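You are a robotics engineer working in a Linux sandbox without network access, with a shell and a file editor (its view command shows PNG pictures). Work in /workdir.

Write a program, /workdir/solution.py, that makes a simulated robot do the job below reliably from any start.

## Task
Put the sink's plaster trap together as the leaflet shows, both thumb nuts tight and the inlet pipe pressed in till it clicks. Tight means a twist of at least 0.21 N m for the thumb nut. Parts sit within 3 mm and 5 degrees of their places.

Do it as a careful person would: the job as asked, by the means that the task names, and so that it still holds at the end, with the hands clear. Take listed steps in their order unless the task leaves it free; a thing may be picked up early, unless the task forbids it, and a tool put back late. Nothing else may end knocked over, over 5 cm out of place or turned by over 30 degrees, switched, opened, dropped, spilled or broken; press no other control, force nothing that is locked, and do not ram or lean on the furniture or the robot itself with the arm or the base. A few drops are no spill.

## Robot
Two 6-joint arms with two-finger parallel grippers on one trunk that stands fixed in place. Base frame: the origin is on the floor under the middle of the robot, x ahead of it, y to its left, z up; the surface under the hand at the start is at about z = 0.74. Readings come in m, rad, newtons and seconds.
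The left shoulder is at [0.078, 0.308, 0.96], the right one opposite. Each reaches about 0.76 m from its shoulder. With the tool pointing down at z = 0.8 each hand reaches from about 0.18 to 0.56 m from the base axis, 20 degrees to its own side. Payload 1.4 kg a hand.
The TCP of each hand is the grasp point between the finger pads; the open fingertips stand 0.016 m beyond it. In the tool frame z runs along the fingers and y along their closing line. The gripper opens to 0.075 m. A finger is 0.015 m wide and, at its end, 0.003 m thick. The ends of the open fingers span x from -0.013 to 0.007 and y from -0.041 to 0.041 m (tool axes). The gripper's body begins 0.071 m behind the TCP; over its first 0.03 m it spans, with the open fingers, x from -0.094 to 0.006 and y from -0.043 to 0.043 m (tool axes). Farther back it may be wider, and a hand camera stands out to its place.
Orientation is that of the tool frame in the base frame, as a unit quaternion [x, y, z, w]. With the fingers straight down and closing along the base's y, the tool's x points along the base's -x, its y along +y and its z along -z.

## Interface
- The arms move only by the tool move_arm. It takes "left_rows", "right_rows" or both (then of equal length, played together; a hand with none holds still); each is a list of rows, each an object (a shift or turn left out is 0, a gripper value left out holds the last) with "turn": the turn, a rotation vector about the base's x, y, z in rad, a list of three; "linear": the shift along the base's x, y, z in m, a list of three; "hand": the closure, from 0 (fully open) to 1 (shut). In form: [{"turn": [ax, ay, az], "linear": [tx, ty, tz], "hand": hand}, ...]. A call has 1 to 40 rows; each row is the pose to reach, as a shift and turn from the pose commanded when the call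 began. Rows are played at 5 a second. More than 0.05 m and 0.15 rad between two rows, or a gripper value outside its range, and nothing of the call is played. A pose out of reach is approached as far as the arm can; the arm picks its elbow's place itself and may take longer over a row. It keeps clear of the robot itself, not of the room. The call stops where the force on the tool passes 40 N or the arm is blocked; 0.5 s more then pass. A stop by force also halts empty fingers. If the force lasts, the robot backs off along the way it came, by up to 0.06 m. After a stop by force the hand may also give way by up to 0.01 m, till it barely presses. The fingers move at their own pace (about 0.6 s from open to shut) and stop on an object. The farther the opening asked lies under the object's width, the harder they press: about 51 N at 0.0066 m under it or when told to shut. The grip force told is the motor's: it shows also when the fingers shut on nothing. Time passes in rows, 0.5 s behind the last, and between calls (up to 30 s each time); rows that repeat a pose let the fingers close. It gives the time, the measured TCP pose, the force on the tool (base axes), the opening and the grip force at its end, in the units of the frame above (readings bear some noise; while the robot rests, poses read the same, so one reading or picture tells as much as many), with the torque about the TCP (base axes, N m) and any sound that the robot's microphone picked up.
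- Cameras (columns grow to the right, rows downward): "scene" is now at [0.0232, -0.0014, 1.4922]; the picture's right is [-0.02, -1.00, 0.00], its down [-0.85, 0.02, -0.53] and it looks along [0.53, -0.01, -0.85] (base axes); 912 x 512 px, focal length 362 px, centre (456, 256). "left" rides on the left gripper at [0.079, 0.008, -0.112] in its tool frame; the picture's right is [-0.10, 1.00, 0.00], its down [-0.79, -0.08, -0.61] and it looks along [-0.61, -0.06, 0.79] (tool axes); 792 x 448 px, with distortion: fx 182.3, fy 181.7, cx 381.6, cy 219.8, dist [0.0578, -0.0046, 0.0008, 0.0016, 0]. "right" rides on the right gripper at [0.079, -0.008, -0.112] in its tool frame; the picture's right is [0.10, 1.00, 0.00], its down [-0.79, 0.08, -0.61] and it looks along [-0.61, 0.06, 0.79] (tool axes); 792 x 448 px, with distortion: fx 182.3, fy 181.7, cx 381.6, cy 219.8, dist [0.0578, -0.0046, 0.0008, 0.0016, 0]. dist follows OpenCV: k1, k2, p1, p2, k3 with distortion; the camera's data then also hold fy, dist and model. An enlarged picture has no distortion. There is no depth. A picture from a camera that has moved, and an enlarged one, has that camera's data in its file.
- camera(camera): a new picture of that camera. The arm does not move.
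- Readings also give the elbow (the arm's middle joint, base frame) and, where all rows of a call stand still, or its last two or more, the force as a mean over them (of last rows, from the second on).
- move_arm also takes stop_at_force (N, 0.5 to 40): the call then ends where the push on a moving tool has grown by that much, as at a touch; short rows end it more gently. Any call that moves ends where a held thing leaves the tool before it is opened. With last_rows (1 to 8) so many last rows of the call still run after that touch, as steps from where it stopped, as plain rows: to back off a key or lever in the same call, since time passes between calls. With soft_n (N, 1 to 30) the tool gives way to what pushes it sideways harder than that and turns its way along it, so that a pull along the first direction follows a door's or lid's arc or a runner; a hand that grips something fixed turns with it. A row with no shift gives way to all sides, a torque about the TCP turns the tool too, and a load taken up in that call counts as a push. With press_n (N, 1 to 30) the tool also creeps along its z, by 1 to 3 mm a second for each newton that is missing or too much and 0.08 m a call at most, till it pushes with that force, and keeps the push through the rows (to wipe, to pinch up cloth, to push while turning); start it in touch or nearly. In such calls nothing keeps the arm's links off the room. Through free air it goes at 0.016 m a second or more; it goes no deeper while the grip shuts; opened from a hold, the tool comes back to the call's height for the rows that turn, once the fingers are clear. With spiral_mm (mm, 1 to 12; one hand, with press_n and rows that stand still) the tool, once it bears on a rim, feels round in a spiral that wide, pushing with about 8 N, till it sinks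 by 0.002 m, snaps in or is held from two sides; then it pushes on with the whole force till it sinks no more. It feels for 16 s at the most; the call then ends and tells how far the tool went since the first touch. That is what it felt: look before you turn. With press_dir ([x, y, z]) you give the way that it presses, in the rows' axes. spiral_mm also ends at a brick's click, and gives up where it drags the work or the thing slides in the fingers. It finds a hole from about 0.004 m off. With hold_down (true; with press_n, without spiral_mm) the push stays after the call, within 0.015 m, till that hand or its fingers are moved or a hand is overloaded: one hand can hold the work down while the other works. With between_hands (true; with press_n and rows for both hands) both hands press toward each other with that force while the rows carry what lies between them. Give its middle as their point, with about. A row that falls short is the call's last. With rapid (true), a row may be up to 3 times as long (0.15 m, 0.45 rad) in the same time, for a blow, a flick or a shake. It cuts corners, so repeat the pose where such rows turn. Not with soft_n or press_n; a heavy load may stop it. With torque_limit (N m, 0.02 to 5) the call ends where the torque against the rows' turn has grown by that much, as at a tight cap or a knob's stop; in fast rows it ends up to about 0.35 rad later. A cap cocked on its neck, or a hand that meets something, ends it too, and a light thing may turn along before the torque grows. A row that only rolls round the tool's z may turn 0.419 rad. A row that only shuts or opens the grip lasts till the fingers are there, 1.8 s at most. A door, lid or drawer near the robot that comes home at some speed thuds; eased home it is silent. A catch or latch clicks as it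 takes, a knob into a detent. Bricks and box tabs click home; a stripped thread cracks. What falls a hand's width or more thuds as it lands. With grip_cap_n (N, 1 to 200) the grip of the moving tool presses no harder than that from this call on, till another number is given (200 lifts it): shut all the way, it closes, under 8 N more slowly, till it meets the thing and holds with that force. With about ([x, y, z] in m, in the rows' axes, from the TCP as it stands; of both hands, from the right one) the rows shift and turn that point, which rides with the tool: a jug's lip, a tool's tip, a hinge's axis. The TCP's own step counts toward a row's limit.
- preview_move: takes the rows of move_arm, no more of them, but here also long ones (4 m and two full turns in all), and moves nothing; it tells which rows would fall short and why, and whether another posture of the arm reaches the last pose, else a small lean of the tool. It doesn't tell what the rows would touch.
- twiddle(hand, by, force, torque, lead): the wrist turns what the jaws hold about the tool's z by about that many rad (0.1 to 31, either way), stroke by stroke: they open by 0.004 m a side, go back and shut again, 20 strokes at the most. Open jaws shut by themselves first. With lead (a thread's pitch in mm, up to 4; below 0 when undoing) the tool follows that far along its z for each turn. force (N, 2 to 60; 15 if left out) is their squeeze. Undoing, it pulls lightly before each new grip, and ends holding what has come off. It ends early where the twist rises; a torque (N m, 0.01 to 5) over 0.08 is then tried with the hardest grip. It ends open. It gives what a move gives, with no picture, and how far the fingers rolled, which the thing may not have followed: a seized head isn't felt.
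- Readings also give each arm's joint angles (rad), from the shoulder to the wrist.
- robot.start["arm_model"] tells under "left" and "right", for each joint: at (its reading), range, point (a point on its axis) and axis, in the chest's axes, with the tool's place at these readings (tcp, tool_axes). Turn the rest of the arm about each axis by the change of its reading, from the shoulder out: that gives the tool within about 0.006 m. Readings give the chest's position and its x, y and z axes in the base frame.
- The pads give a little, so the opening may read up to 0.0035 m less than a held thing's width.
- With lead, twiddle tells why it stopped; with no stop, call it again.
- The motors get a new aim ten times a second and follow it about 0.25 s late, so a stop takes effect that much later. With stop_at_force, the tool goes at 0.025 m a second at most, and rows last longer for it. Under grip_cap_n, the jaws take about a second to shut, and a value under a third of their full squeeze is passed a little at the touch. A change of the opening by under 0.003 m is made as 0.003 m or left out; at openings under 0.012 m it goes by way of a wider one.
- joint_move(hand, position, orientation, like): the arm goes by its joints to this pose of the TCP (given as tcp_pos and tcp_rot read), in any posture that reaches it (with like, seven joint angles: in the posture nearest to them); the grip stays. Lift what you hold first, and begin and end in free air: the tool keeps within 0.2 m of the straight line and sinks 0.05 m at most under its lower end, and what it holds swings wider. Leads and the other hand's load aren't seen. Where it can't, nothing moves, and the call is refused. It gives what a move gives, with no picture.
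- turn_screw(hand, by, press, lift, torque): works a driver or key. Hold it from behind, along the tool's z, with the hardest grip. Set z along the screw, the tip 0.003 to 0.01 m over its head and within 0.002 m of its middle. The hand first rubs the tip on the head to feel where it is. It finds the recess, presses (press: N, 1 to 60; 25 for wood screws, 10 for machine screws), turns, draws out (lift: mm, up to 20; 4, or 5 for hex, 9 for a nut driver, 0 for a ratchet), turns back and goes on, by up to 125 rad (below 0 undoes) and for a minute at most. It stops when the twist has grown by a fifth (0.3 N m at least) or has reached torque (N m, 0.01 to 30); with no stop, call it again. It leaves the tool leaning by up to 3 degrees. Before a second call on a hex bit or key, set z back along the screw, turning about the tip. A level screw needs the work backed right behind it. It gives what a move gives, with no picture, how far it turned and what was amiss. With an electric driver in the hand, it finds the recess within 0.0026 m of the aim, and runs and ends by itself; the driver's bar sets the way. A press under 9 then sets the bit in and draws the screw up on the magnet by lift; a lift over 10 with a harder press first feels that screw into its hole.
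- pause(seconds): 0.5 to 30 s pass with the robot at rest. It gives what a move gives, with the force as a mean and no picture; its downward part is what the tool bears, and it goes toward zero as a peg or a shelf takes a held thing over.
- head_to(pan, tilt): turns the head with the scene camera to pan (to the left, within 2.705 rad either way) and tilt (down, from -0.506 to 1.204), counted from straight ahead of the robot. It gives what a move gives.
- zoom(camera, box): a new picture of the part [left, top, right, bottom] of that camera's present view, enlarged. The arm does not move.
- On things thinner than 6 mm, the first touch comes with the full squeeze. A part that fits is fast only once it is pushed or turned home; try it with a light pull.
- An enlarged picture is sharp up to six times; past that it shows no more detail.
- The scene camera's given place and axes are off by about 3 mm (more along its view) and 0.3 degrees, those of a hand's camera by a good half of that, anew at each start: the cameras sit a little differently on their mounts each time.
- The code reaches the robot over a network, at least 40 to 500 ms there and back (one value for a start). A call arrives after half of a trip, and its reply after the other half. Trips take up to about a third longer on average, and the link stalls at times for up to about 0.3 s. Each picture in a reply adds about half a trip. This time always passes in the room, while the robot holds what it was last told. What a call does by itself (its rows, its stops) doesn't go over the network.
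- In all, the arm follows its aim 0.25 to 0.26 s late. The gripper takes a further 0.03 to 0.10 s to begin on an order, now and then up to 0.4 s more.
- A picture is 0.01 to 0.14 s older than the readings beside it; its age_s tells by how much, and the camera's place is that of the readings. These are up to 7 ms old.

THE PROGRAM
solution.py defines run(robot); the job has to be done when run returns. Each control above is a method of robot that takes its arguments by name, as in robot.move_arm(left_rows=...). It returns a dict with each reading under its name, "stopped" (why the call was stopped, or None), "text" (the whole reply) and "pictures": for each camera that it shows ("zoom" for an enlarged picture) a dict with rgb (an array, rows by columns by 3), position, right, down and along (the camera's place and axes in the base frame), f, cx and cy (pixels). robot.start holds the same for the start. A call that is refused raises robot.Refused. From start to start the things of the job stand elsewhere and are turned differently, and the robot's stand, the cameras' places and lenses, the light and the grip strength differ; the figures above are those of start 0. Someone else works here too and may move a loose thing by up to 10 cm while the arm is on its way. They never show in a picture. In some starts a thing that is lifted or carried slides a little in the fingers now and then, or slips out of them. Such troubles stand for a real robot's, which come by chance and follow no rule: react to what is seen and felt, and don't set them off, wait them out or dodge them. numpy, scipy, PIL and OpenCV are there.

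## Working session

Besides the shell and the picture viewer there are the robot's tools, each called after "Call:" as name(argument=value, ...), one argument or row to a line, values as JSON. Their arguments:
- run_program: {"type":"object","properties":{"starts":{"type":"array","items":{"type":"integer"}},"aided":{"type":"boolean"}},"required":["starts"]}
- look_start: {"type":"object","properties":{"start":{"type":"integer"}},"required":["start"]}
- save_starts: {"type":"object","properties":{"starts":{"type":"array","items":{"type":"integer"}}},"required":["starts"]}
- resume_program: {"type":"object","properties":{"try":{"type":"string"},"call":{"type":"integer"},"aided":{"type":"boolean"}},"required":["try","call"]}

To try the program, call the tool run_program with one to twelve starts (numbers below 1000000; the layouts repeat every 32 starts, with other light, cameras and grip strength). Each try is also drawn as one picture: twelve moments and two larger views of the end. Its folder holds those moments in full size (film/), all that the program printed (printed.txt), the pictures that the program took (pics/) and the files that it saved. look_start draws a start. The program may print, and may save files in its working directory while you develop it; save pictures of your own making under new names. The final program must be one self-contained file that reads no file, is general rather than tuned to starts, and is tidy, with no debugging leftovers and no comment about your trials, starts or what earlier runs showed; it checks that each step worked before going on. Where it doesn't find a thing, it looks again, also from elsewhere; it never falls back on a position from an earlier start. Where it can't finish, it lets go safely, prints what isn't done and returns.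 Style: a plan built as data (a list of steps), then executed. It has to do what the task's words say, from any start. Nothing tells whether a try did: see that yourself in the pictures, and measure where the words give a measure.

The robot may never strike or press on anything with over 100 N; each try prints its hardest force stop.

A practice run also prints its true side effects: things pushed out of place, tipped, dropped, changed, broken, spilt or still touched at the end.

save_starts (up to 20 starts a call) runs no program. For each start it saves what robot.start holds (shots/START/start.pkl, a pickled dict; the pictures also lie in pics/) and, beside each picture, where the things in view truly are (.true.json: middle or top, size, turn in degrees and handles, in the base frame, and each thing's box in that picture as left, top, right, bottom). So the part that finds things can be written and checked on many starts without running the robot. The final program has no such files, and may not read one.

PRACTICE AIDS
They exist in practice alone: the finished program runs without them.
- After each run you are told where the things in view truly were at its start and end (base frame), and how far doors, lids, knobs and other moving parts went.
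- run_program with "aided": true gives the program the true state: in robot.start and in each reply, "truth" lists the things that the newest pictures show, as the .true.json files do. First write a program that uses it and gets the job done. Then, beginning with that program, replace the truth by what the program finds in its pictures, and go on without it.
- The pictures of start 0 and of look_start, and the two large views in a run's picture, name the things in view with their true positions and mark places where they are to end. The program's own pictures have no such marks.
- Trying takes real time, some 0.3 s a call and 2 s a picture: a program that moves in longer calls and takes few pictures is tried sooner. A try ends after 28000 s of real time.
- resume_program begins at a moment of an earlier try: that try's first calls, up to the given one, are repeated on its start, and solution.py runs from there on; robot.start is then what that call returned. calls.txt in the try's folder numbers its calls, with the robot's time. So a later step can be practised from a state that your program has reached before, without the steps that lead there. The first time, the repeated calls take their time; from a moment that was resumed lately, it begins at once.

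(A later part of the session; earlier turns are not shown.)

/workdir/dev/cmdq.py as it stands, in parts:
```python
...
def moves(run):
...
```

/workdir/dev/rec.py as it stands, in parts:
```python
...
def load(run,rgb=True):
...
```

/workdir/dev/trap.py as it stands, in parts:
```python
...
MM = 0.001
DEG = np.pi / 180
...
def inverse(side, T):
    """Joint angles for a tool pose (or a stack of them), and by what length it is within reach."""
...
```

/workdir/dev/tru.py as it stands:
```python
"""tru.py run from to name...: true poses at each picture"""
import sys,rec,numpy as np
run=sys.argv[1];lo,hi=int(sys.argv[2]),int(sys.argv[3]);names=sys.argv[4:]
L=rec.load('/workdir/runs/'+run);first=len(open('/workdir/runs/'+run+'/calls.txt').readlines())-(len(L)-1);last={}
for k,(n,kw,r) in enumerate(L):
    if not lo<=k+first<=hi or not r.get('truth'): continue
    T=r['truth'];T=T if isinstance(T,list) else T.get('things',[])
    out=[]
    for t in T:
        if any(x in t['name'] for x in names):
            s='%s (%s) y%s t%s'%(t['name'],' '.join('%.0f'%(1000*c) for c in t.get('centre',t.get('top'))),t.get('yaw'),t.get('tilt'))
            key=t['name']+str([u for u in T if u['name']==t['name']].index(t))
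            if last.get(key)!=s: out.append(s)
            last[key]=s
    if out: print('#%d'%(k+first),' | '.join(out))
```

```bash
cd /workdir/dev
python3 - <<'EOF'
import rec
for run,n in(('038_start130',73),('038_start98',136),('038_start43',69)):
    L=rec.load('/workdir/runs/'+run);r=L[n][2];print(run,len(L[n][1].get('left_rows') or L[n][1].get('right_rows')),r['stopped'],r.get('heard'),'dt',r['t']-L[n-1][2]['t'])
EOF
python3 tru.py 038_start130 70 76 weir | cut -c1-200;python3 tru.py 038_start98 133 139 weir | cut -c1-200; python3 lg.py 038_start130 64 74 -v | cut -c1-130;  python3 lg.py 038_start130 97 137 | cut -c1-160; python3 tru.py 038_start130 97 137 blue tank| cut -c1-200
```

```text
038_start130 17 stopped in row 15 (left hand): the held thing left the tool; the commanded pose is now the measured one None dt 4.200000000000017
038_start98 17 stopped in row 16 (right hand): the held thing left the tool; the commanded pose is now the measured one None dt 3.7000000000000455
038_start43 17 stopped in row 17 (left hand): the force on the tool passed its limit at 40 N (the readings are from after the stop); the commanded pose is now the measured one None dt 3.9000000000000057
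#70 tall blue weir (700 0 784) y180.0 t0 | middle yellow weir (660 0 779) y180.0 t0 | low green weir (740 0 774) y180.0 t0
#72 middle yellow weir (658 -2 779) y-179.0 t5
#73 tall blue weir (702 0 784) y180.0 t4 | middle yellow weir (631 84 746) y179.0 t90
#133 tall blue weir (398 7 782) y134.0 t0 | middle yellow weir (369 37 777) y-46.0 t0 | low green weir (739 0 774) y-180.0 t0
#135 low green weir (739 10 774) y179.0 t3
#136 low green weir (738 46 773) y-179.0 t9
== 038_start130
 . #64 left yellow weir: sup 0.64 shown 0.87 d [1.8 -0.9 -0.2] r 1.4
 slide #65 l at [662. 40.3 830. ] err [0.5 -2.5 4.8] F [-0.2 -0.1 0.7] w 44.9
 shake #66 l at [660.1 42.2 818.3] err [-1.3 -0.6 -6.9] F [6.2 -2.4 -1.6] w 44.9
 shake #67 l at [659.6 43.2 822.1] err [-1.9 0.4 -3.1] F [0.5 0.2 -1.7] w 44.9
 . #68 left yellow weir: sup 0.70 shown 0.90 d [2.1 1.4 1.8] r 0.3
 slide #69 l at [662.7 42.1 811.3] err [1. -1. 5.9] F [4.3 -0.5 1.4] w 44.9
 shake #70 l at [662.5 41.7 810.6] err [1. -1.1 5.4] F [1.8 -0.4 0.3] w 44.9
 shake #71 l at [661.8 43.1 806.2] err [0.2 0.2 0.9] F [4. -0.9 0.1] w 44.9
 grip #72 l at [656.3 41.5 804.9] err [-5.5 -1.6 -0.6] F [1.8 1.8 1.2] w 7.3
 LIFT
 bear #73 l at [661.5 39. 904.4] err [0. 0. 0.] F [9.4 -1.6 0.9] w 0.0 STOP stopped in row 15 (left hand): the held thing left the
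 TROUBLE lift the yellow weir is not in the fingers
Trying again: the yellow weir is not in the fingers.
WITHDRAW
 grip #74 l at [659.4 39.3 899.2] err [-2.2 0.3 -5.2] F [-4.3 0. -0.4] w 12.1
== 038_start130
go #102 l at [356.7 21.2 914.8] err [-5.7 -3.4 -6.3] F [0.7 -0.8 2.8] w 4.0 in tank (-21.5 -2.1 102.4 y0.4 t1.9)
slide #104 l at [358.9 19.8 898.8] err [-3. -2.8 -3.2] F [-0.2 0. 1.5] w 4.0 in tank (-23.1 0.2 87.4 y-0.0 t1.0)
shake #107 l at [365.1 13.4 890.9] err [2.6 -8.7 10.2] F [-0.5 0.1 2.8] w 4.0 in tank (-26.5 11.6 82.1 y-0.5 t2.2)
bear #108 l at [357.1 18.2 899.8] err [-5.6 -3.9 -6. ] F [-0.9 0.3 -2.7] w 4.0 in tank (-19.8 -0.3 88.5 y-0.5 t1.4)
slide #109 l at [359.5 18.5 900.3] err [-2.9 -3.6 -1.2] F [1.6 -2.1 0.7] w 4.0 in tank (-22.5 1.4 89.5 y-0.4 t0.8)
shake #112 l at [363.3 14.2 888.3] err [-0.9 -8.6 8.2] F [-1.8 1.9 1.4] w 4.0 in tank (-22.3 9.0 79.5 y-0.9 t1.5)
shake #113 l at [368.5 10.7 888. ] err [4.2 -12.1 7.8] F [-0.7 0.9 2.9] w 4.0 in tank (-26.1 17.0 81.1 y-0.9 t3.7)
bear #114 l at [358.6 19.1 898.9] err [-5.8 -3.7 -6.4] F [0. -0.8 -2.6] w 4.0 in tank (-19.0 -0.6 88.2 y-0.7 t1.7)
slide #115 l at [361.7 17.1 899.9] err [-2.4 -5.8 -1.1] F [1.1 0.1 -0.5] w 4.0 in tank (-21.8 3.8 89.9 y-0.6 t0.7)
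. #116 left tank: sup 0.45 shown 0.84 d [6.3 -1. 0.2] r 1.3
. #116 left tank: sup 0.56 shown 0.85 d [5.5 -1.4 0.2] r 2.3
. #117 scene tank: sup 0.26 shown 0.79 d [0. -1. 1.] r 0.9
shake #118 l at [359.9 15.1 880.3] err [-3.7 -4.2 -4.4] F [0.7 -1. -1.1] w 4.0 in tank (-20.4 1.3 65.2 y-0.7 t1.0)
ck 122  . #124 scene yellow weir: sup 0.28 shown 1.00 d [6.3 2. 0.1] r 3.1
. #124 scene yellow weir: sup 0.31 shown 1.00 d [-14.6 -4. -0.1] r 3.4
. #124 scene yellow weir: sup 0.31 shown 1.00 d [-0.2 -3.4 -0. ] r 3.6
. #124 scene yellow weir: sup 0.24 shown 1.00 d [-8.7 -4.3 -5. ] r 3.8
. #125 scene yellow weir: sup 0.21 shown 1.00 d [0. 0.4 -0. ] r 3.4
. #125 scene yellow weir: sup 0.33 shown 1.00 d [4.5 -3.9 -0. ] r 3.5
. #125 scene yellow weir: sup 0.25 shown 1.00 d [2.2 -4.5 -11.6] r 4.2
. #126 scene yellow weir: sup 0.32 shown 1.00 d [3.5 -2.2 0. ] r 2.7
. #126 scene yellow weir: sup 0.22 shown 1.00 d [-4.8 -2.3 -0. ] r 3.0
. #126 scene yellow weir: sup 0.30 shown 1.00 d [-4.8 -2.7 -0. ] r 2.7
. #126 scene yellow weir: sup 0.22 shown 1.00 d [-5.2 -0.7 -0.3] r 6.8
. #127 scene yellow weir: sup 0.17 shown 1.00 d [-1.2 -1.8 -0.2] r 10.1
. #127 scene yellow weir: sup 0.17 shown 1.00 d [-3.3 -2.4 -0.2] r 12.9
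. #127 scene yellow weir: sup 0.16 shown 1.00 d [-8.1 -3.6 -0.4] r 22.3
. #127 scene yellow weir: sup 0.34 shown 1.00 d [-8.4 -2.8 -7.7] r 24.1
. #128 scene blue weir: sup 0.09 shown 0.62 d [-0.4 -0.8 0.6] r 1.3
. #128 scene blue weir: sup 0.09 shown 0.62 d [-0.4 -0.8 0.6] r 1.3
. #128 scene blue weir: sup 0.09 shown 0.63 d [1.4 0.1 3.2] r 1.2
. #128 scene blue weir: sup 0.14 shown 0.63 d [0.8 2.4 -1. ] r 1.4
. #128 scene blue weir: sup 0.10 shown 0.66 d [0.4 0.2 -0.2] r 0.3
. #128 scene blue weir: sup 0.11 shown 0.66 d [0.1 0.8 -2.8] r 3.7
. #128 scene blue weir: sup 0.12 shown 0.67 d [-1. 0.4 -2.7] r 3.2
. #128 scene blue weir: sup 0.08 shown 0.70 d [-0.6 -0.1 2.1] r 2.1
. #128 scene blue weir: sup 0.09 shown 0.70 d [-0.6 -0.9 -2.4] r 1.4
. #128 scene blue weir: sup 0.09 shown 0.72 d [0. -0.6 -1.7] r 2.9
. #128 scene blue weir: sup 0.08 shown 0.75 d [0.3 -1.4 -0.6] r 1.9
. #128 scene blue weir: sup 0.10 shown 0.77 d [0.3 -0.7 -2.2] r 3.5
. #128 scene blue weir: sup 0.07 shown 0.78 d [1.5 -1. 1.1] r 1.3
. #128 scene blue weir: sup 0.06 shown 0.80 d [0.5 -1. 0.3] r 1.2
. #128 scene blue weir: sup 0.28 shown 0.86 d [1.9 2.1 1.9] r 1.9
. #128 scene blue weir: sup 0.25 shown 0.84 d [2.4 -1.1 1.9] r 2.2
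. #128 scene blue weir: sup 0.29 shown 0.85 d [0.6 1.7 -0.3] r 2.9
. #128 scene blue weir: sup 0.34 shown 0.86 d [1.7 -0.8 1.5] r 1.7
. #128 scene blue weir: sup 0.33 shown 0.86 d [0.8 -1. 0.5] r 1.5
. #128 scene blue weir: sup 0.33 shown 0.88 d [-0.2 -1. -0.6] r 1.4
. #128 scene blue weir: sup 0.33 shown 0.88 d [-1. -1.2 -1.9] r 1.4
. #128 scene blue weir: sup 0.25 shown 0.91 d [1. -0.7 0.2] r 0.4
. #128 scene blue weir: sup 0.28 shown 0.91 d [0.3 -0.8 0.1] r 1.0
. #128 scene blue weir: sup 0.27 shown 0.92 d [-0.6 -0.9 -1. ] r 0.9
. #128 scene blue weir: sup 0.25 shown 0.92 d [-1.8 -1.2 -3. ] r 0.6
. #128 scene blue weir: sup 0.28 shown 0.95 d [-2. -1.7 -3.8] r 1.4
. #128 scene blue weir: sup 0.11 shown 1.00 d [-0. -1.9 -1.4] r 1.2
. #128 scene blue weir: sup 0.09 shown 1.00 d [-1.2 -1. -1.1] r 1.4
. #128 scene blue weir: sup 0.07 shown 1.00 d [1. -0.3 -1.3] r 1.4
. #128 scene blue weir: sup 0.07 shown 1.00 d [0.5 0.1 -0.1] r 2.1
. #128 scene blue weir: sup 0.34 shown 0.86 d [1.7 -0.8 1.5] r 1.7
off blue weir 48.0 False
HOP left blue weir take(386.1 -15.8 866.1 y-59.3 t19.9) spare 94 -> seat (388.5 -19.6 744.3 y-149.3 t0.1) spare 109
. #130 left blue weir: sup 0.31 shown 0.92 d [-2.3 -9.9 9.5] r 2.5
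. #134 left blue weir: sup 0.26 shown 0.85 d [1.6 -3.1 3.3] r 1.0
TROUBLE take the fingers miss the blue weir
Trying again: the fingers miss the blue weir.
#97 trap tank (344 -33 792) y-151.0 t0 | tall blue weir (702 0 784) y180.0 t4
#98 tall blue weir (697 -1 784) y-179.0 t5
#99 tall blue weir (711 -6 873) y-157.0 t11
#102 tall blue weir (373 -15 879) y-152.0 t2
#103 tall blue weir (373 -14 879) y-152.0 t2
#104 tall blue weir (375 -16 866) y-152.0 t1
#106 tall blue weir (375 -16 865) y-152.0 t1
#107 tall blue weir (383 -24 860) y-152.0 t2
#108 tall blue weir (373 -17 866) y-152.0 t2
#109 tall blue weir (375 -18 867) y-152.0 t1
#112 trap tank (349 -39 792) y-152.0 t0 | tall blue weir (381 -22 857) y-152.0 t2
#113 trap tank (354 -44 792) y-153.0 t0 | tall blue weir (387 -27 859) y-152.0 t4
#114 trap tank (348 -36 792) y-149.0 t0 | tall blue weir (374 -17 865) y-152.0 t2
#115 tall blue weir (379 -19 867) y-152.0 t1
#117 tall blue weir (378 -19 867) y-152.0 t1
#118 trap tank (349 -36 792) y-149.0 t0 | tall blue weir (377 -20 845) y-148.0 t3
#119 trap tank (350 -37 792) y-149.0 t0 | tall blue weir (377 -21 811) y-148.0 t2
#120 tall blue weir (376 -21 782) y-149.0 t0
```

```bash
cd /workdir/dev; f() { python3 lg.py $1 $2 $3 -v | grep -v "known\|CHECK\|STOCK\|scene \|WITHDRAW" | sed 's/ -> seat.*//' | cut -c1-125; python3 tru.py $1 $2 $3 green | cut -c1-100; }; f 038_start102 106 132; f 038_start107 124 141; f 038_start98 128 136
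```

```text
== 038_start102
 shake #106 l at [732.1 48.7 812.7] err [1.6 1.7 -2.1] F [-5.9 1.4 -0.2] w 45.0
 . #107 left green weir: sup 0.60 shown 0.70 d [-0.2 3.3 2.3] r 0.6
 slide #108 l at [731.8 49. 797.9] err [2.8 1.5 2.6] F [-1.2 -0.7 1.2] w 45.0
 shake #109 l at [728.3 49.6 787.9] err [-0.6 2.2 -7.4] F [11.5 -3.4 -2.2] w 45.0
 shake #110 l at [727.5 48.7 790.5] err [-1.3 1.5 -4.6] F [-4.1 -0.1 -1. ] w 45.0
 shake #111 l at [730.5 47.9 800.2] err [1.7 0.7 5. ] F [-12. 3.4 1.6] w 45.0
 shake #112 l at [729. 47.1 797.8] err [0.2 0. 2.7] F [4. -1.5 -0.8] w 45.0
 grip #113 l at [726.8 45.3 797.3] err [-2. -2. 2.1] F [-3.6 2.5 2.4] w 11.0
 LIFT
 bear #114 l at [717. 44.3 815.3] err [-8.3 -4.7 -80.1] F [5.6 -4. -14.3] w 9.5
 slide #115 l at [724.6 41.9 807. ] err [-4.3 -5.7 11.7] F [1.4 1.3 2.7] w 9.5
 RELEASE
 grip #116 l at [729.3 47.9 798.5] err [0.3 0.2 3.1] F [-7.4 2.7 1.8] w 13.5
 TROUBLE lift the green weir sticks
Trying again: the green weir sticks.
 grip #117 l at [730.3 48.1 799.4] err [1.2 0.4 4.1] F [-3.7 1.3 2. ] w 25.5
 bear #118 l at [726.7 49.5 832.2] err [-2.4 1.6 -13.2] F [-0.1 0.3 -2. ] w 25.5
 go #119 l at [191.5 461.7 1036.3] err [0.5 0.6 0.2] F [2.4 2.3 3.3] w 25.5
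AT #121 02:01:01 cpu 52
HOP left green weir skew 39 take(729.9 41.3 794.9 y-92.9 t64.3) q[17. 79. 39. -2. 66. -39.] spare 13
 TAKE
 go #122 l at [734.2 43.5 843.1] err [2.5 2.2 3. ] F [-13.5 4.4 1. ] w 44.5
 . #123 left green weir: sup 0.61 shown 0.78 d [0.3 -0.1 -2.5] r 1.3
 slide #124 l at [732. 43. 813.6] err [0.2 1.7 -0.9] F [-9.6 1.9 1.1] w 44.5
 . #125 left green weir: sup 0.58 shown 0.69 d [-0.3 -1.1 2.5] r 0.6
 slide #126 l at [733. 43.3 797.7] err [1.4 2.1 2.5] F [1.7 0.2 0.9] w 44.5
 shake #127 l at [731.7 43.8 790.2] err [0.1 2.6 -5. ] F [1.1 -0.9 -0.6] w 44.5
 shake #128 l at [731.3 42.8 789.7] err [-0.4 1.6 -5.5] F [10.6 -2.4 -1.7] w 44.5
 shake #129 l at [730.3 40. 791.2] err [-1.4 -1.2 -4. ] F [13. -3.9 -3.1] w 44.5
 shake #130 l at [729.8 42. 788.4] err [-1.8 0.7 -6.7] F [1.5 0.5 -1.7] w 44.5
 shake #131 l at [732.9 40.9 800.4] err [1.2 -0.3 5.2] F [-4.4 0.4 0.9] w 44.5
 grip #132 l at [734.6 39.1 810.4] err [3. -2. 15.2] F [-4.3 1.1 -0.3] w 0.0
 TROUBLE take the fingers miss the green weir
Trying again: the fingers miss the green weir.
#106 low green weir (740 0 774) y180.0 t0
#113 low green weir (739 -2 774) y-179.0 t2
#114 low green weir (733 -4 780) y180.0 t17
#115 low green weir (738 -6 780) y-179.0 t7
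#116 low green weir (740 -5 774) y180.0 t1
#117 low green weir (739 -5 774) y180.0 t1
#118 low green weir (740 -5 774) y180.0 t0
#132 low green weir (740 -5 774) y-180.0 t0
== 038_start107
 . #124 right green weir: sup 0.43 shown 0.86 d [8.8 -2.1 1.8] r 3.9
 . #124 right green weir: sup 0.43 shown 0.83 d [9.3 -5.2 -0.5] r 3.9
 slide #125 r at [732.1 -46.3 820.1] err [2.6 1.3 4.1] F [-2.3 -0.2 0.7] w 44.9
 shake #126 r at [732. -47. 826.4] err [2.8 0.2 10.6] F [-7.4 -2.7 1.2] w 44.9
 shake #127 r at [724.9 -49. 798.6] err [-4.3 -1.6 -17.3] F [-2.8 -1. -0.4] w 44.9
 shake #128 r at [721.7 -50. 795.9] err [-7.5 -2.7 -19.9] F [-11.1 -4.1 0.5] w 44.9
 shake #129 r at [721.7 -49.2 795.6] err [0. 0. 0.] F [-9.1 -3.7 -0.1] w 44.9 STOP out of reach
 . #130 right green weir: sup 0.53 shown 0.72 d [2.8 -5.2 3.4] r 0.5
 slide #131 r at [732.1 -45.3 801.6] err [2.7 2.8 5.1] F [2.5 1.5 -1.6] w 44.9
 shake #132 r at [738.5 -42.6 821.7] err [9.4 5. 25.6] F [0.8 0.1 -0.3] w 44.9
 shake #133 r at [730.6 -48.1 799.8] err [1. 0.3 3.2] F [-6.8 -1.8 1.6] w 44.9
 grip #134 r at [735.7 -45. 817.2] err [6. 3.6 20.4] F [-4.7 -2.2 0.6] w 0.0
 TROUBLE take the fingers miss the green weir
Trying again: the fingers miss the green weir.
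 grip #135 r at [735.7 -44.7 818.6] err [6. 3.9 21.8] F [-12.5 -4.3 2. ] w 12.0
 bear #136 r at [732.3 -47.7 865.1] err [5.3 2.7 17.8] F [-13.4 -3.9 -0.8] w 12.0
 go #137 r at [196.2 -460.8 1055.5] err [7. 4.9 17.1] F [1.5 -0.3 2.1] w 12.0
AT #139 02:02:39 cpu 56
HOP right green weir skew 39 take(722.8 -47.0 795.4 y92.0 t60.0) q[18. 78. 39. 4. 70. -43.] spare 13
 TAKE
 go #140 r at [734. -46.7 856.4] err [9.6 0.3 15.8] F [-11.1 -4. 1.3] w 45.0
 . #141 right green weir: sup 0.42 shown 0.84 d [4.3 -8.6 4.2] r 4.2
 . #141 right green weir: sup 0.49 shown 0.83 d [7.2 -3.2 -2.8] r 4.4
 TROUBLE slide the right arm does not reach the place
Trying again: the right arm does not reach the place.
#124 low green weir (742 0 774) y180.0 t5
#131 low green weir (742 0 774) y-180.0 t5
#134 low green weir (738 0 774) y-180.0 t6
== 038_start98
 go #128 r at [732. -45.6 842.6] err [-1.3 3.5 2.3] F [1. 1.4 0. ] w 44.8
 . #129 right green weir: sup 0.56 shown 0.82 d [3.5 0.8 -1.5] r 0.9
 slide #130 r at [734.2 -46.9 817. ] err [-2. 2.2 2.1] F [-6.2 -1.6 1.4] w 44.8
 . #131 right green weir: sup 0.56 shown 0.67 d [-0.2 -0. 0.3] r 0.4
 slide #132 r at [735.3 -47.3 797.8] err [-0.6 1.8 2.7] F [-5.2 -1.3 2.1] w 44.8
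 shake #133 r at [734.1 -50.6 789.5] err [-1.8 -1.5 -5.6] F [5.2 2.2 -2.5] w 44.8
 shake #134 r at [737.2 -49.5 798. ] err [1.2 -0.4 2.8] F [4. 3. -1.1] w 44.8
 grip #135 r at [731.8 -41.3 798.6] err [-4.1 7.8 3.5] F [-6.7 -3.9 3.9] w 13.3
 LIFT
 bear #136 r at [733.2 -49.5 904.2] err [0. 0. 0.] F [-0.9 -0.5 0.9] w 0.0 STOP stopped in row 16 (right hand): the held thin
 TROUBLE lift the green weir is not in the fingers
Trying again: the green weir is not in the fingers.
#128 low green weir (739 0 774) y-180.0 t0
#135 low green weir (739 10 774) y179.0 t3
#136 low green weir (738 46 773) y-179.0 t9
```

```bash
cd /workdir/dev; cat cmdq.py; python3 cmdq.py 2>&1 | head -3
```

```text
import rec,numpy as np
from trap import *
def tcp(r,s): return pose(r[s+'_tcp_pos'],Rotation.from_quat(r[s+'_tcp_rot']).as_rotvec())
def moves(run):
    L=rec.load('/workdir/runs/'+run);C={s:tcp(L[0][2],s) for s in SIDES}
    for k,(n,kw,r) in enumerate(L):
        if n!='move_arm' or 'refused' in r: continue
        for s in SIDES:
            if s+'_rows' in kw:
                rows=[]
                for w in kw[s+'_rows']:
                    T=C[s].copy();T[:3,:3]=Rotation.from_rotvec(w['turn']).as_matrix()@T[:3,:3];T[:3,3]+=w['linear'];rows.append(T)
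                C[s]=tcp(r,s) if r['stopped'] or 'out of reach' in r['text'] else rows[-1]
                yield k,s,np.array(rows),r
```

```bash
cd /workdir/dev; cat > jt.py <<'EOF'
"""jt.py run lo hi: commanded and read joints"""
import sys,cmdq,rec
from trap import *
np.set_printoptions(precision=1,suppress=True,linewidth=170)
run,lo,hi=sys.argv[1],int(sys.argv[2]),int(sys.argv[3]);L=rec.load('/workdir/runs/'+run)
for k,s,rows,r in cmdq.moves(run):
    if lo<=k<=hi:
        q,sp=inverse(s,rows);m=inverse(s,cmdq.tcp(r,s))[0];t0=[x[2]['t'] for x in L[:k] if 't' in x[2]][-1]
        print(k,s[0],len(rows),'rows dt %.1f'%(r['t']-t0),'cmd',q[-1]/DEG,'read-cmd',(m-q[-1])/DEG,'d',(cmdq.tcp(r,s)-rows[-1])[:3,3]/MM,'min spare %.1f'%(sp.min()/MM))
EOF
python3 jt.py 038_start102 106 132; python3 jt.py 038_start107 122 137
```

```text
106 l 12 rows dt 3.0 cmd [ 15.8  78.1  36.2   4.   61.5 -35.8] read-cmd [-0.   0.6 -1.   0.4 -0.  -0. ] d [ 0.9  0.2 -1.3] min spare 8.8
108 l 3 rows dt 1.4 cmd [ 15.6  79.5  39.1  -0.1  62.1 -35.8] read-cmd [ 0.1 -0.1 -2.3  1.9 -0.1 -0. ] d [ 2.6 -2.5 11.7] min spare 10.8
109 l 12 rows dt 3.0 cmd [ 15.7  78.9  38.8   0.4  61.8 -35.8] read-cmd [ 0.   0.4  0.3 -0.3  0.2 -0.1] d [-1.2  0.6 -6.6] min spare 11.1
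110 l 16 rows dt 3.8 cmd [ 15.9  78.8  38.2   1.1  61.9 -35.7] read-cmd [ 0.   0.2  0.8 -0.3  0.2 -0.1] d [-2.2  1.  -7.5] min spare 10.6
111 l 20 rows dt 4.7 cmd [ 15.9  78.9  37.4   1.7  61.9 -35.7] read-cmd [-0.1  0.1 -0.3  0.5 -0.  -0.1] d [ 0.1  1.1 -0.2] min spare 9.9
112 l 24 rows dt 5.4 cmd [ 16.   78.8  38.2   1.   61.9 -35.7] read-cmd [-0.  -0.4  0.6 -0.2  0.2  0.1] d [-0.6  0.7 -0. ] min spare 10.5
113 l 1 rows dt 1.0 cmd [ 16.   78.8  38.2   1.   61.9 -35.7] read-cmd [-0.2 -0.3  0.8 -0.  -1.6 -1. ] d [-3.  -1.2 -0.5] min spare 11.6
114 l 17 rows dt 4.0 cmd [ 15.8  69.   34.3  14.4  61.8 -35.8] read-cmd [ 1.   6.9  2.4 -3.7  0.4 -4.6] d [ -8.3  -6.6 -87.6] min spare 8.1
115 l 12 rows dt 3.0 cmd [ 15.9  79.6  38.4  -0.2  61.7 -35.8] read-cmd [-0.  -1.8 -0.2  3.1 -3.3 -2. ] d [-6.1 -6.1 15.6] min spare 9.1
116 l 1 rows dt 1.3 cmd [ 15.9  79.6  38.4  -0.2  61.7 -35.8] read-cmd [ 0.  -0.9 -0.1  1.4 -0.4 -0.5] d [-1.1 -0.5  6.9] min spare 11.9
117 l 1 rows dt 1.0 cmd [ 15.9  79.6  38.4  -0.2  61.7 -35.8] read-cmd [ 0.  -0.9  0.   1.  -0.2 -0.5] d [-0.2 -0.3  7.8] min spare 11.9
118 l 7 rows dt 2.0 cmd [ 15.9  73.3  37.1   7.3  61.7 -35.8] read-cmd [ 0.   1.4  0.7 -0.3 -0.2 -0.6] d [ -3.6   0.8 -20.6] min spare 10.6
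119 l 31 rows dt 6.8 cmd [-52.7 -12.7 101.5  79.7  86.4   2.4] read-cmd [ 0.2  0.3 -0.3 -0.6 -0.3 -0.3] d [3.6 2.2 0.6] min spare 11.3
122 l 33 rows dt 12.0 cmd [ 16.5  77.9  31.6   8.3  61.6 -35.8] read-cmd [-0.3 -1.1  0.9 -0.2  0.3  0.3] d [1.6 3.5 7.2] min spare 6.2
124 l 4 rows dt 1.6 cmd [ 16.5  80.4  33.2   5.   61.6 -35.6] read-cmd [-0.1 -0.9  0.1  0.5  0.3  0.1] d [1.7 2.1 8.2] min spare 6.9
126 l 3 rows dt 1.5 cmd [ 16.6  82.2  33.6   2.6  61.7 -35.9] read-cmd [-0.2 -0.9 -0.5  0.8  0.3  0.4] d [ 3.1  2.6 11.6] min spare 7.6
127 l 12 rows dt 3.0 cmd [ 16.5  81.7  33.3   3.2  61.9 -35.7] read-cmd [-0.1  0.2  0.2 -0.2  0.1 -0.1] d [-0.3  1.2 -3.3] min spare 6.6
128 l 16 rows dt 3.8 cmd [ 16.6  81.6  32.9   3.7  62.  -35.6] read-cmd [-0.1  0.8 -0.8  0.6  0.1 -0.1] d [-0.6  1.5 -6.3] min spare 6.3
129 l 20 rows dt 4.7 cmd [ 16.6  81.5  32.4   4.2  62.1 -35.6] read-cmd [ 0.1  0.5  0.4 -0.4  0.3  0. ] d [-1.8 -0.5 -7.5] min spare 6.0
130 l 24 rows dt 5.3 cmd [ 16.5  81.6  31.7   4.8  62.  -35.6] read-cmd [ 0.   0.6  0.8 -0.6  0.1  0.1] d [ -2.9   0.8 -12.2] min spare 5.6
131 l 28 rows dt 6.3 cmd [ 16.5  82.   30.3   5.9  62.  -35.6] read-cmd [ 0.1 -0.1  0.9 -0.7  0.3  0.2] d [-0.8  0.2 -3.6] min spare 4.6
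132 l 1 rows dt 1.1 cmd [ 16.5  82.   30.3   5.9  62.  -35.6] read-cmd [-0.  -0.3 -0.3  0.1 -0.4  0.1] d [ 0.8 -1.4  6.4] min spare 5.4
123 r 38 rows dt 14.4 cmd [ 19.   78.7  27.1  15.6  69.4 -39.1] read-cmd [-0.1 -0.7  0.5 -0.   0.4  0.7] d [ 0.7 -1.8  4.9] min spare 3.5
125 r 4 rows dt 2.0 cmd [ 18.7  83.   23.6  14.4  70.3 -39.3] read-cmd [ 0.  -0.4 -0.4 -0.1 -0.5  0.3] d [1.3 2.6 8.7] min spare 1.9
126 r 12 rows dt 3.2 cmd [ 18.7  82.4  24.1  14.7  70.  -39. ] read-cmd [-0.  -0.3 -1.3  0.6 -0.  -0. ] d [ 2.7  0.4 11.8] min spare 1.6
127 r 16 rows dt 3.9 cmd [ 18.8  81.3  27.5  12.5  70.  -38.9] read-cmd [-0.   0.5  0.7 -0.3 -0.1 -0. ] d [ -2.7  -1.2 -11.2] min spare 3.1
128 r 20 rows dt 4.7 cmd [ 18.8  83.7  21.5  16.1  69.9 -38.9] read-cmd [-0.   0.1  2.   0.8  0.   0.1] d [ -7.7  -3.  -19. ] min spare 0.7
129 r 24 rows dt 1.0 cmd [ 18.9  86.9  13.8  20.6  69.9 -38.9] read-cmd [ 0.  -2.7  9.  -3.4 -0.   0.1] d [-11.3  -3.7 -24.2] min spare -3.4
131 r 3 rows dt 1.8 cmd [ 18.3  82.3  27.2  11.   70.3 -39.4] read-cmd [ 0.3  2.3 -4.5  2.  -0.1  0.1] d [0.9 4.6 0.2] min spare 2.3
132 r 12 rows dt 3.3 cmd [ 18.5  83.   26.7  11.3  70.  -39.1] read-cmd [ 0.2  0.7 -4.9  0.9  0.2  0. ] d [ 8.9  4.8 26. ] min spare 2.7
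133 r 16 rows dt 4.0 cmd [ 18.5  79.7  34.7   6.7  69.9 -39.1] read-cmd [ 0.1  0.7 -2.  -0.4  0.   0. ] d [5.4 2.7 8.3] min spare 7.9
134 r 1 rows dt 1.4 cmd [ 18.5  79.7  34.7   6.7  69.9 -39.1] read-cmd [ 0.1 -0.3 -2.3 -1.3 -0.5  0.1] d [ 9.9  5.9 25.7] min spare 8.6
135 r 1 rows dt 1.6 cmd [ 18.5  79.7  34.7   6.7  69.9 -39.1] read-cmd [ 0.1 -0.3 -2.5 -1.1 -0.5  0.1] d [ 9.9  6.2 27.1] min spare 8.6
136 r 7 rows dt 2.1 cmd [ 18.6  75.8  29.   16.1  70.  -39.1] read-cmd [ 0.1  2.1 -5.9  2.3  0.1  0. ] d [ 5.4  2.8 12.9] min spare 4.5
137 r 38 rows dt 8.4 cmd [-51.4 -13.3 101.5  79.6  90.4   3.8] read-cmd [ 4.   0.3 -4.3  2.1  2.3  2.3] d [10.1  3.1 17.4] min spare 4.9
```

```bash
cd /workdir; ls; ls dev src runs; wc -l src/*.py
```

```text
dev
pics
runs
shots
solution.py
src
start0
dev:
__pycache__
b2.py
base.py
build.py
bundle.py
calib.py
calib2.py
cmdq.py
err.py
fake.py
head.py
hooks.py
jt.py
lag.py
lg.py
mod0.py
mont.py
nuts.py
ov.sh
rec.py
refit.py
replay.py
stiff.py
sub.py
tck.py
tfind.py
tplan.py
trap.py
tru.py
tsmall.py
tstock.py
vis0.py
why.py

runs:
001_start0
003_start0
004_start0
005_start12
005_start6
005_start9
006_start9
007_start12
008_start9
009_start1
009_start11
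009_start13
009_start2
009_start3
009_start5
009_start7
009_start8
010_start2
011_start2
012_start2
012_start9
013_start2
014_start1
015_start1
016_start1
017_start1
018_start1
019_start1
020_start1
021_start1
022_start1
023_start1
024_start1
025_start1
026_start1
027_start1
028_start1
029_start1
030_start11
030_start2
030_start6
031_start2
032_start0
032_start10
032_start11
032_start13
032_start2
032_start3
032_start4
032_start5
032_start6
032_start7
032_start8
032_start9
033_start0
033_start2
033_start4
033_start7
034_start11
034_start34
034_start35
034_start36
034_start37
034_start38
034_start40
034_start42
034_start43
034_start44
034_start46
034_start47
035_start33
035_start35
035_start39
035_start41
035_start43
035_start45
035_start46
035_start64
035_start66
035_start68
035_start70
035_start75
036_start43
037_start102
037_start107
037_start130
037_start134
037_start139
037_start43
037_start75
037_start98
038_start102
038_start107
038_start130
038_start43
038_start75
038_start98

src:
a_geometry.py
b_shapes.py
c_vision.py
d_belief.py
e_arm.py
f_world.py
g_plan.py
h_job.py
   163 src/a_geometry.py
   271 src/b_shapes.py
   220 src/c_vision.py
   109 src/d_belief.py
   209 src/e_arm.py
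   289 src/f_world.py
   442 src/g_plan.py
   413 src/h_job.py
  2116 total
```

```bash
cd /workdir; cat src/e_arm.py
```

```text
# ---------------------------------------------------------------- arms

FULL_OPENING = 0.075
STIFFNESS = np.array([80.0, 80.0, 80.0, 10.0, 10.0, 10.0])
FRICTION = np.array([0.18, 0.75, 0.55, 0.3, 0.28, 0.33]) * DEG
SHAKE = np.array([0.5, 1.5, -1.2, 0.8, 0.6, 0.7]) * DEG
PLAY = np.full(6, 0.2 * DEG)
STRETCHED = 55 * DEG
PARK = np.array([-0.9, -0.2, 1.75, 1.42, np.pi / 2, 0.0])


def tucked(q):
    """The parking posture, turned to where the arm points at q."""
    return np.r_[q[0], PARK[1:]]


class Arm:
    """One arm. Joint angles are true ones: the readings plus the offsets that the cameras found."""

    def __init__(self, world, side):
        self.world, self.side, self.belief = world, side, world.belief
        self.belief.forget(side + " base", spread((13, 11, 4), (0.02, 0.02, 0.3)))
        self.belief.forget(side + " joints", np.array([0.8, 1, 1.3, 2.8, 2.5, 2.5]) * DEG)
        self.belief.forget(side + " play", PLAY)
        self.belief.forget(side + " camera", spread((1.7, 1.7, 3), 0.25))
        self.read_joints = np.zeros(6)
        self.read(world.robot.start)
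        self.lead = np.stack([np.zeros(6), FRICTION], 1)
        self.lead_covariance = np.tile(np.diag([0.1, 0.04]) * DEG ** 2, (6, 1, 1))
        self.resume()
        self.held = None

    def read(self, reply):
        self.reported = pose(reply[self.side + "_tcp_pos"],
                             Rotation.from_quat(reply[self.side + "_tcp_rot"]).as_rotvec())
        self.opening = reply[self.side + "_grip_width"]
        joints = inverse(self.side, self.reported)[0]
        moved = np.linalg.norm(joints - self.read_joints)
        if moved > 0.006:
            self.belief.forget(self.side + " play", PLAY, 0.9 * np.exp(-moved / 0.5))
        self.read_joints = joints

    def offsets(self):
        return self.belief[self.side + " joints"] + self.belief[self.side + " play"]

    def joints(self):
        return self.read_joints + self.offsets()

    def base(self):
        return twist(self.belief[self.side + " base"])

    def links(self, q):
        return self.base() @ links(self.side, q)

    def pose(self):
        return self.links(self.joints())[3]

    def target(self):
        """The tool's pose that was last aimed at."""
        return self.links(self.aim + self.offsets())[3]

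    def roll(self):
        """The last joint's angle in degrees, clockwise as seen from behind the tool."""
        return self.joints()[5] / DEG * (1 if self.side == "right" else -1)

    def blocks(self):
        return [f"{self.side} {block}" for block in ("base", "joints", "play")]

    def reach(self, T):
        """Joint angles for tool poses, the reach to spare and the room left to the joints' ends.
        An arm that falls short of its readings does so the more, the straighter it is."""
        q, spare = inverse(self.side, inv(self.base()) @ T)
        read, short = q - self.offsets(), max(-self.base()[0, 3], 0) * (q[..., 2] < STRETCHED)
        return q, spare - short / 2, np.minimum(read - JOINT_MIN, JOINT_MAX - read).min(-1)

    def solve(self, T):
        q, spare, room = self.reach(T)
        if spare < 1 * MM or room < 0.01:
            raise Trouble(f"the {self.side} arm does not reach the place")
        return q

    def resume(self):
        """Go on from where the arm is, after the robot has changed its own command."""
        self.commanded, self.aim = self.reported, self.read_joints
        self.heading, self.trim = np.zeros(6), np.zeros(3)
        self.lead[:, 0] = 0
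        self.lead_covariance[:, 0, 0] += (0.5 * DEG) ** 2

    def play(self, poses, opening=None, **options):
        """Send poses, as the robot reads them, in as many rows and calls as they need."""
        rows = [self.commanded]
        for T in poses:
            last = rows[-1]
            count = int(max(np.divide(gap(last, T), (0.045, 0.14)))) + 1
            rows += [between(last, T, (k + 1) / count) for k in range(count)]
        hand = {} if opening is None else {"hand": float(np.clip(1 - opening / FULL_OPENING, 0, 1))}
        for first in range(1, len(rows), 40):
            batch, start = rows[first:first + 40], self.commanded
            turns = Rotation.from_matrix(np.array(batch)[:, :3, :3] @ start[:3, :3].T).as_rotvec()
            reply = self.world.call("move_arm", **options, **{self.side + "_rows": [
                {"linear": (T - start)[:3, 3].tolist(), "turn": turn.tolist(), **hand}
                for T, turn in zip(batch, turns)]})
            self.commanded = batch[-1]
            if "out of reach" in reply["text"]:
                reply["stopped"] = reply["stopped"] or "out of reach"
            if reply["stopped"]:
                self.resume()
                break
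        return reply

    def grip(self, opening, **options):
        return self.play([self.commanded], opening, **options)

    def command(self, aim, heading):
        q = aim + self.lead[:, 0] + self.lead[:, 1] * heading
        return shifted(forward(self.side, np.clip(q, JOINT_MIN + 0.015, JOINT_MAX - 0.015)), self.trim)

    def error(self):
        return (self.target() - self.pose())[:3, 3]

    def take_up(self, axes=1.0):
        """Make up, from now on, for what the tool has missed its aim by."""
        self.trim += axes * np.clip(self.error(), -0.01, 0.01)

    def behind(self):
        return inverse(self.side, self.commanded)[0] - self.read_joints

    def learn_lead(self, joints):
        """Correct the sag and the friction of some joints from how far they stayed behind."""
        behind = self.behind()
        for j in np.flatnonzero(joints):
            h = np.array([1, self.heading[j]])
            P = self.lead_covariance[j] + np.diag([0.08, 0.04]) ** 2 * DEG ** 2
            gain = P @ h / (h @ P @ h + (0.2 * DEG) ** 2)
            self.lead[j] += gain * np.clip(behind[j] - h @ self.lead[j], -DEG, DEG)
            self.lead_covariance[j] = P - np.outer(gain, h @ P)
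        self.lead[:, 0] = np.clip(self.lead[:, 0], -2.5 * DEG, 2.5 * DEG)
        self.lead[:, 1] = np.clip(self.lead[:, 1], 0.4 * FRICTION, 2 * FRICTION)

    def follow(self, path, free=True, strains=0.0, **options):
        """Pass through joint angles, one a row, leading each joint by what friction holds it back."""
        poses, before, path = [], self.read_joints, np.array(path) - self.offsets()
        for aim, strained in zip(path, path + strains):
            self.heading = np.clip(self.heading + (aim - self.aim) / (0.15 * DEG), -1, 1)
            self.aim = aim
            poses.append(self.command(strained, self.heading))
        reply = self.play(poses, **options)
        if free:
            if reply["stopped"] or np.linalg.norm(self.error()) > 0.03:
                raise Trouble(f"the {self.side} arm was held up on its way")
            if self.aim[2] > STRETCHED:
                self.learn_lead((np.abs(self.heading) == 1) & (np.abs(self.aim - before) > DEG))
        return reply

    def go(self, waypoints, **options):
        """Move through joint angles, easing into each of them."""
        path, self.trim = [self.aim + self.offsets()], np.zeros(3)
        for q in waypoints:
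            start = path[-1]
            travel = np.divide(gap(forward(self.side, start), forward(self.side, q)), (0.04, 0.13))
            path += [start + (q - start) * share for share in eased(max(*travel, np.abs(q - start).max() / 0.13))]
        return self.follow(path[1:], **options)

    def slide(self, T, pace=0.015, **options):
        """Move the tool in a straight line to T, by at most pace a row."""
        start = self.target()
        shares = eased(max(np.divide(gap(start, T), (pace, 5 * pace))))
        return self.follow([self.solve(between(start, T, share)) for share in shares], **options)

    def strain(self, q, point):
        """How far the joints give for each newton with which the tool bears down on a point."""
        T, moved = self.links(q)[3], self.links(q + 1e-6 * np.eye(6))[3]
        return (point[2] - apply(moved @ inv(T), point)[:, 2]) / 1e-6 / STIFFNESS

    def bear(self, poses, forces, point):
        """Pass through poses while bearing straight down on a point with the given forces."""
        path = [self.solve(T) for T in poses]
        strains = np.array([self.strain(q, point) for q in path]) * np.reshape(forces, (-1, 1))
        return self.follow(path, False, strains)

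    def shake(self, poses, strength, dying=10):
        """Pass through poses with the joints shaken to and fro, so that friction cannot hold them off.
        The shaking dies down over some rows at the last pose."""
        rows = []
        for k, share in enumerate(np.r_[np.ones(len(poses)), np.linspace(0.9, 0, dying)]):
            self.aim = self.solve(poses[min(k, len(poses) - 1)]) - self.offsets()
            rows.append(self.command(self.aim + SHAKE * strength * share * (-1) ** k, 0))
        self.heading = np.zeros(6)
        return self.play(rows)

    def settle(self, T, tolerance):
        """Slide to a pose and, if friction or sag keep the tool off it, shake it there."""
        self.slide(T, free=False)
        for attempt in range(5):
            if np.linalg.norm(self.error()) < tolerance + attempt * 0.4 * MM:
                break
            self.take_up(0.5 * (attempt > 0))
            self.shake([T] * 2, 1, 10 + 4 * attempt)

    def roll_torque(self, reply):
        """The torque against a clockwise roll: the mean of its reading and of what the last joint's lag tells."""
        lag = abs(self.behind()[5] - self.lead[5, 0]) - FRICTION[5]
        return (reply[self.side + "_torque"][2] + STIFFNESS[5] * lag) / 2


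def eased(steps):
    """Shares of a move that begins and ends slowly, and is no faster than one of so many even steps."""
    share = np.linspace(0, 1, int(1.5 * steps) + 3)[1:]
    return share ** 2 * (3 - 2 * share)
```

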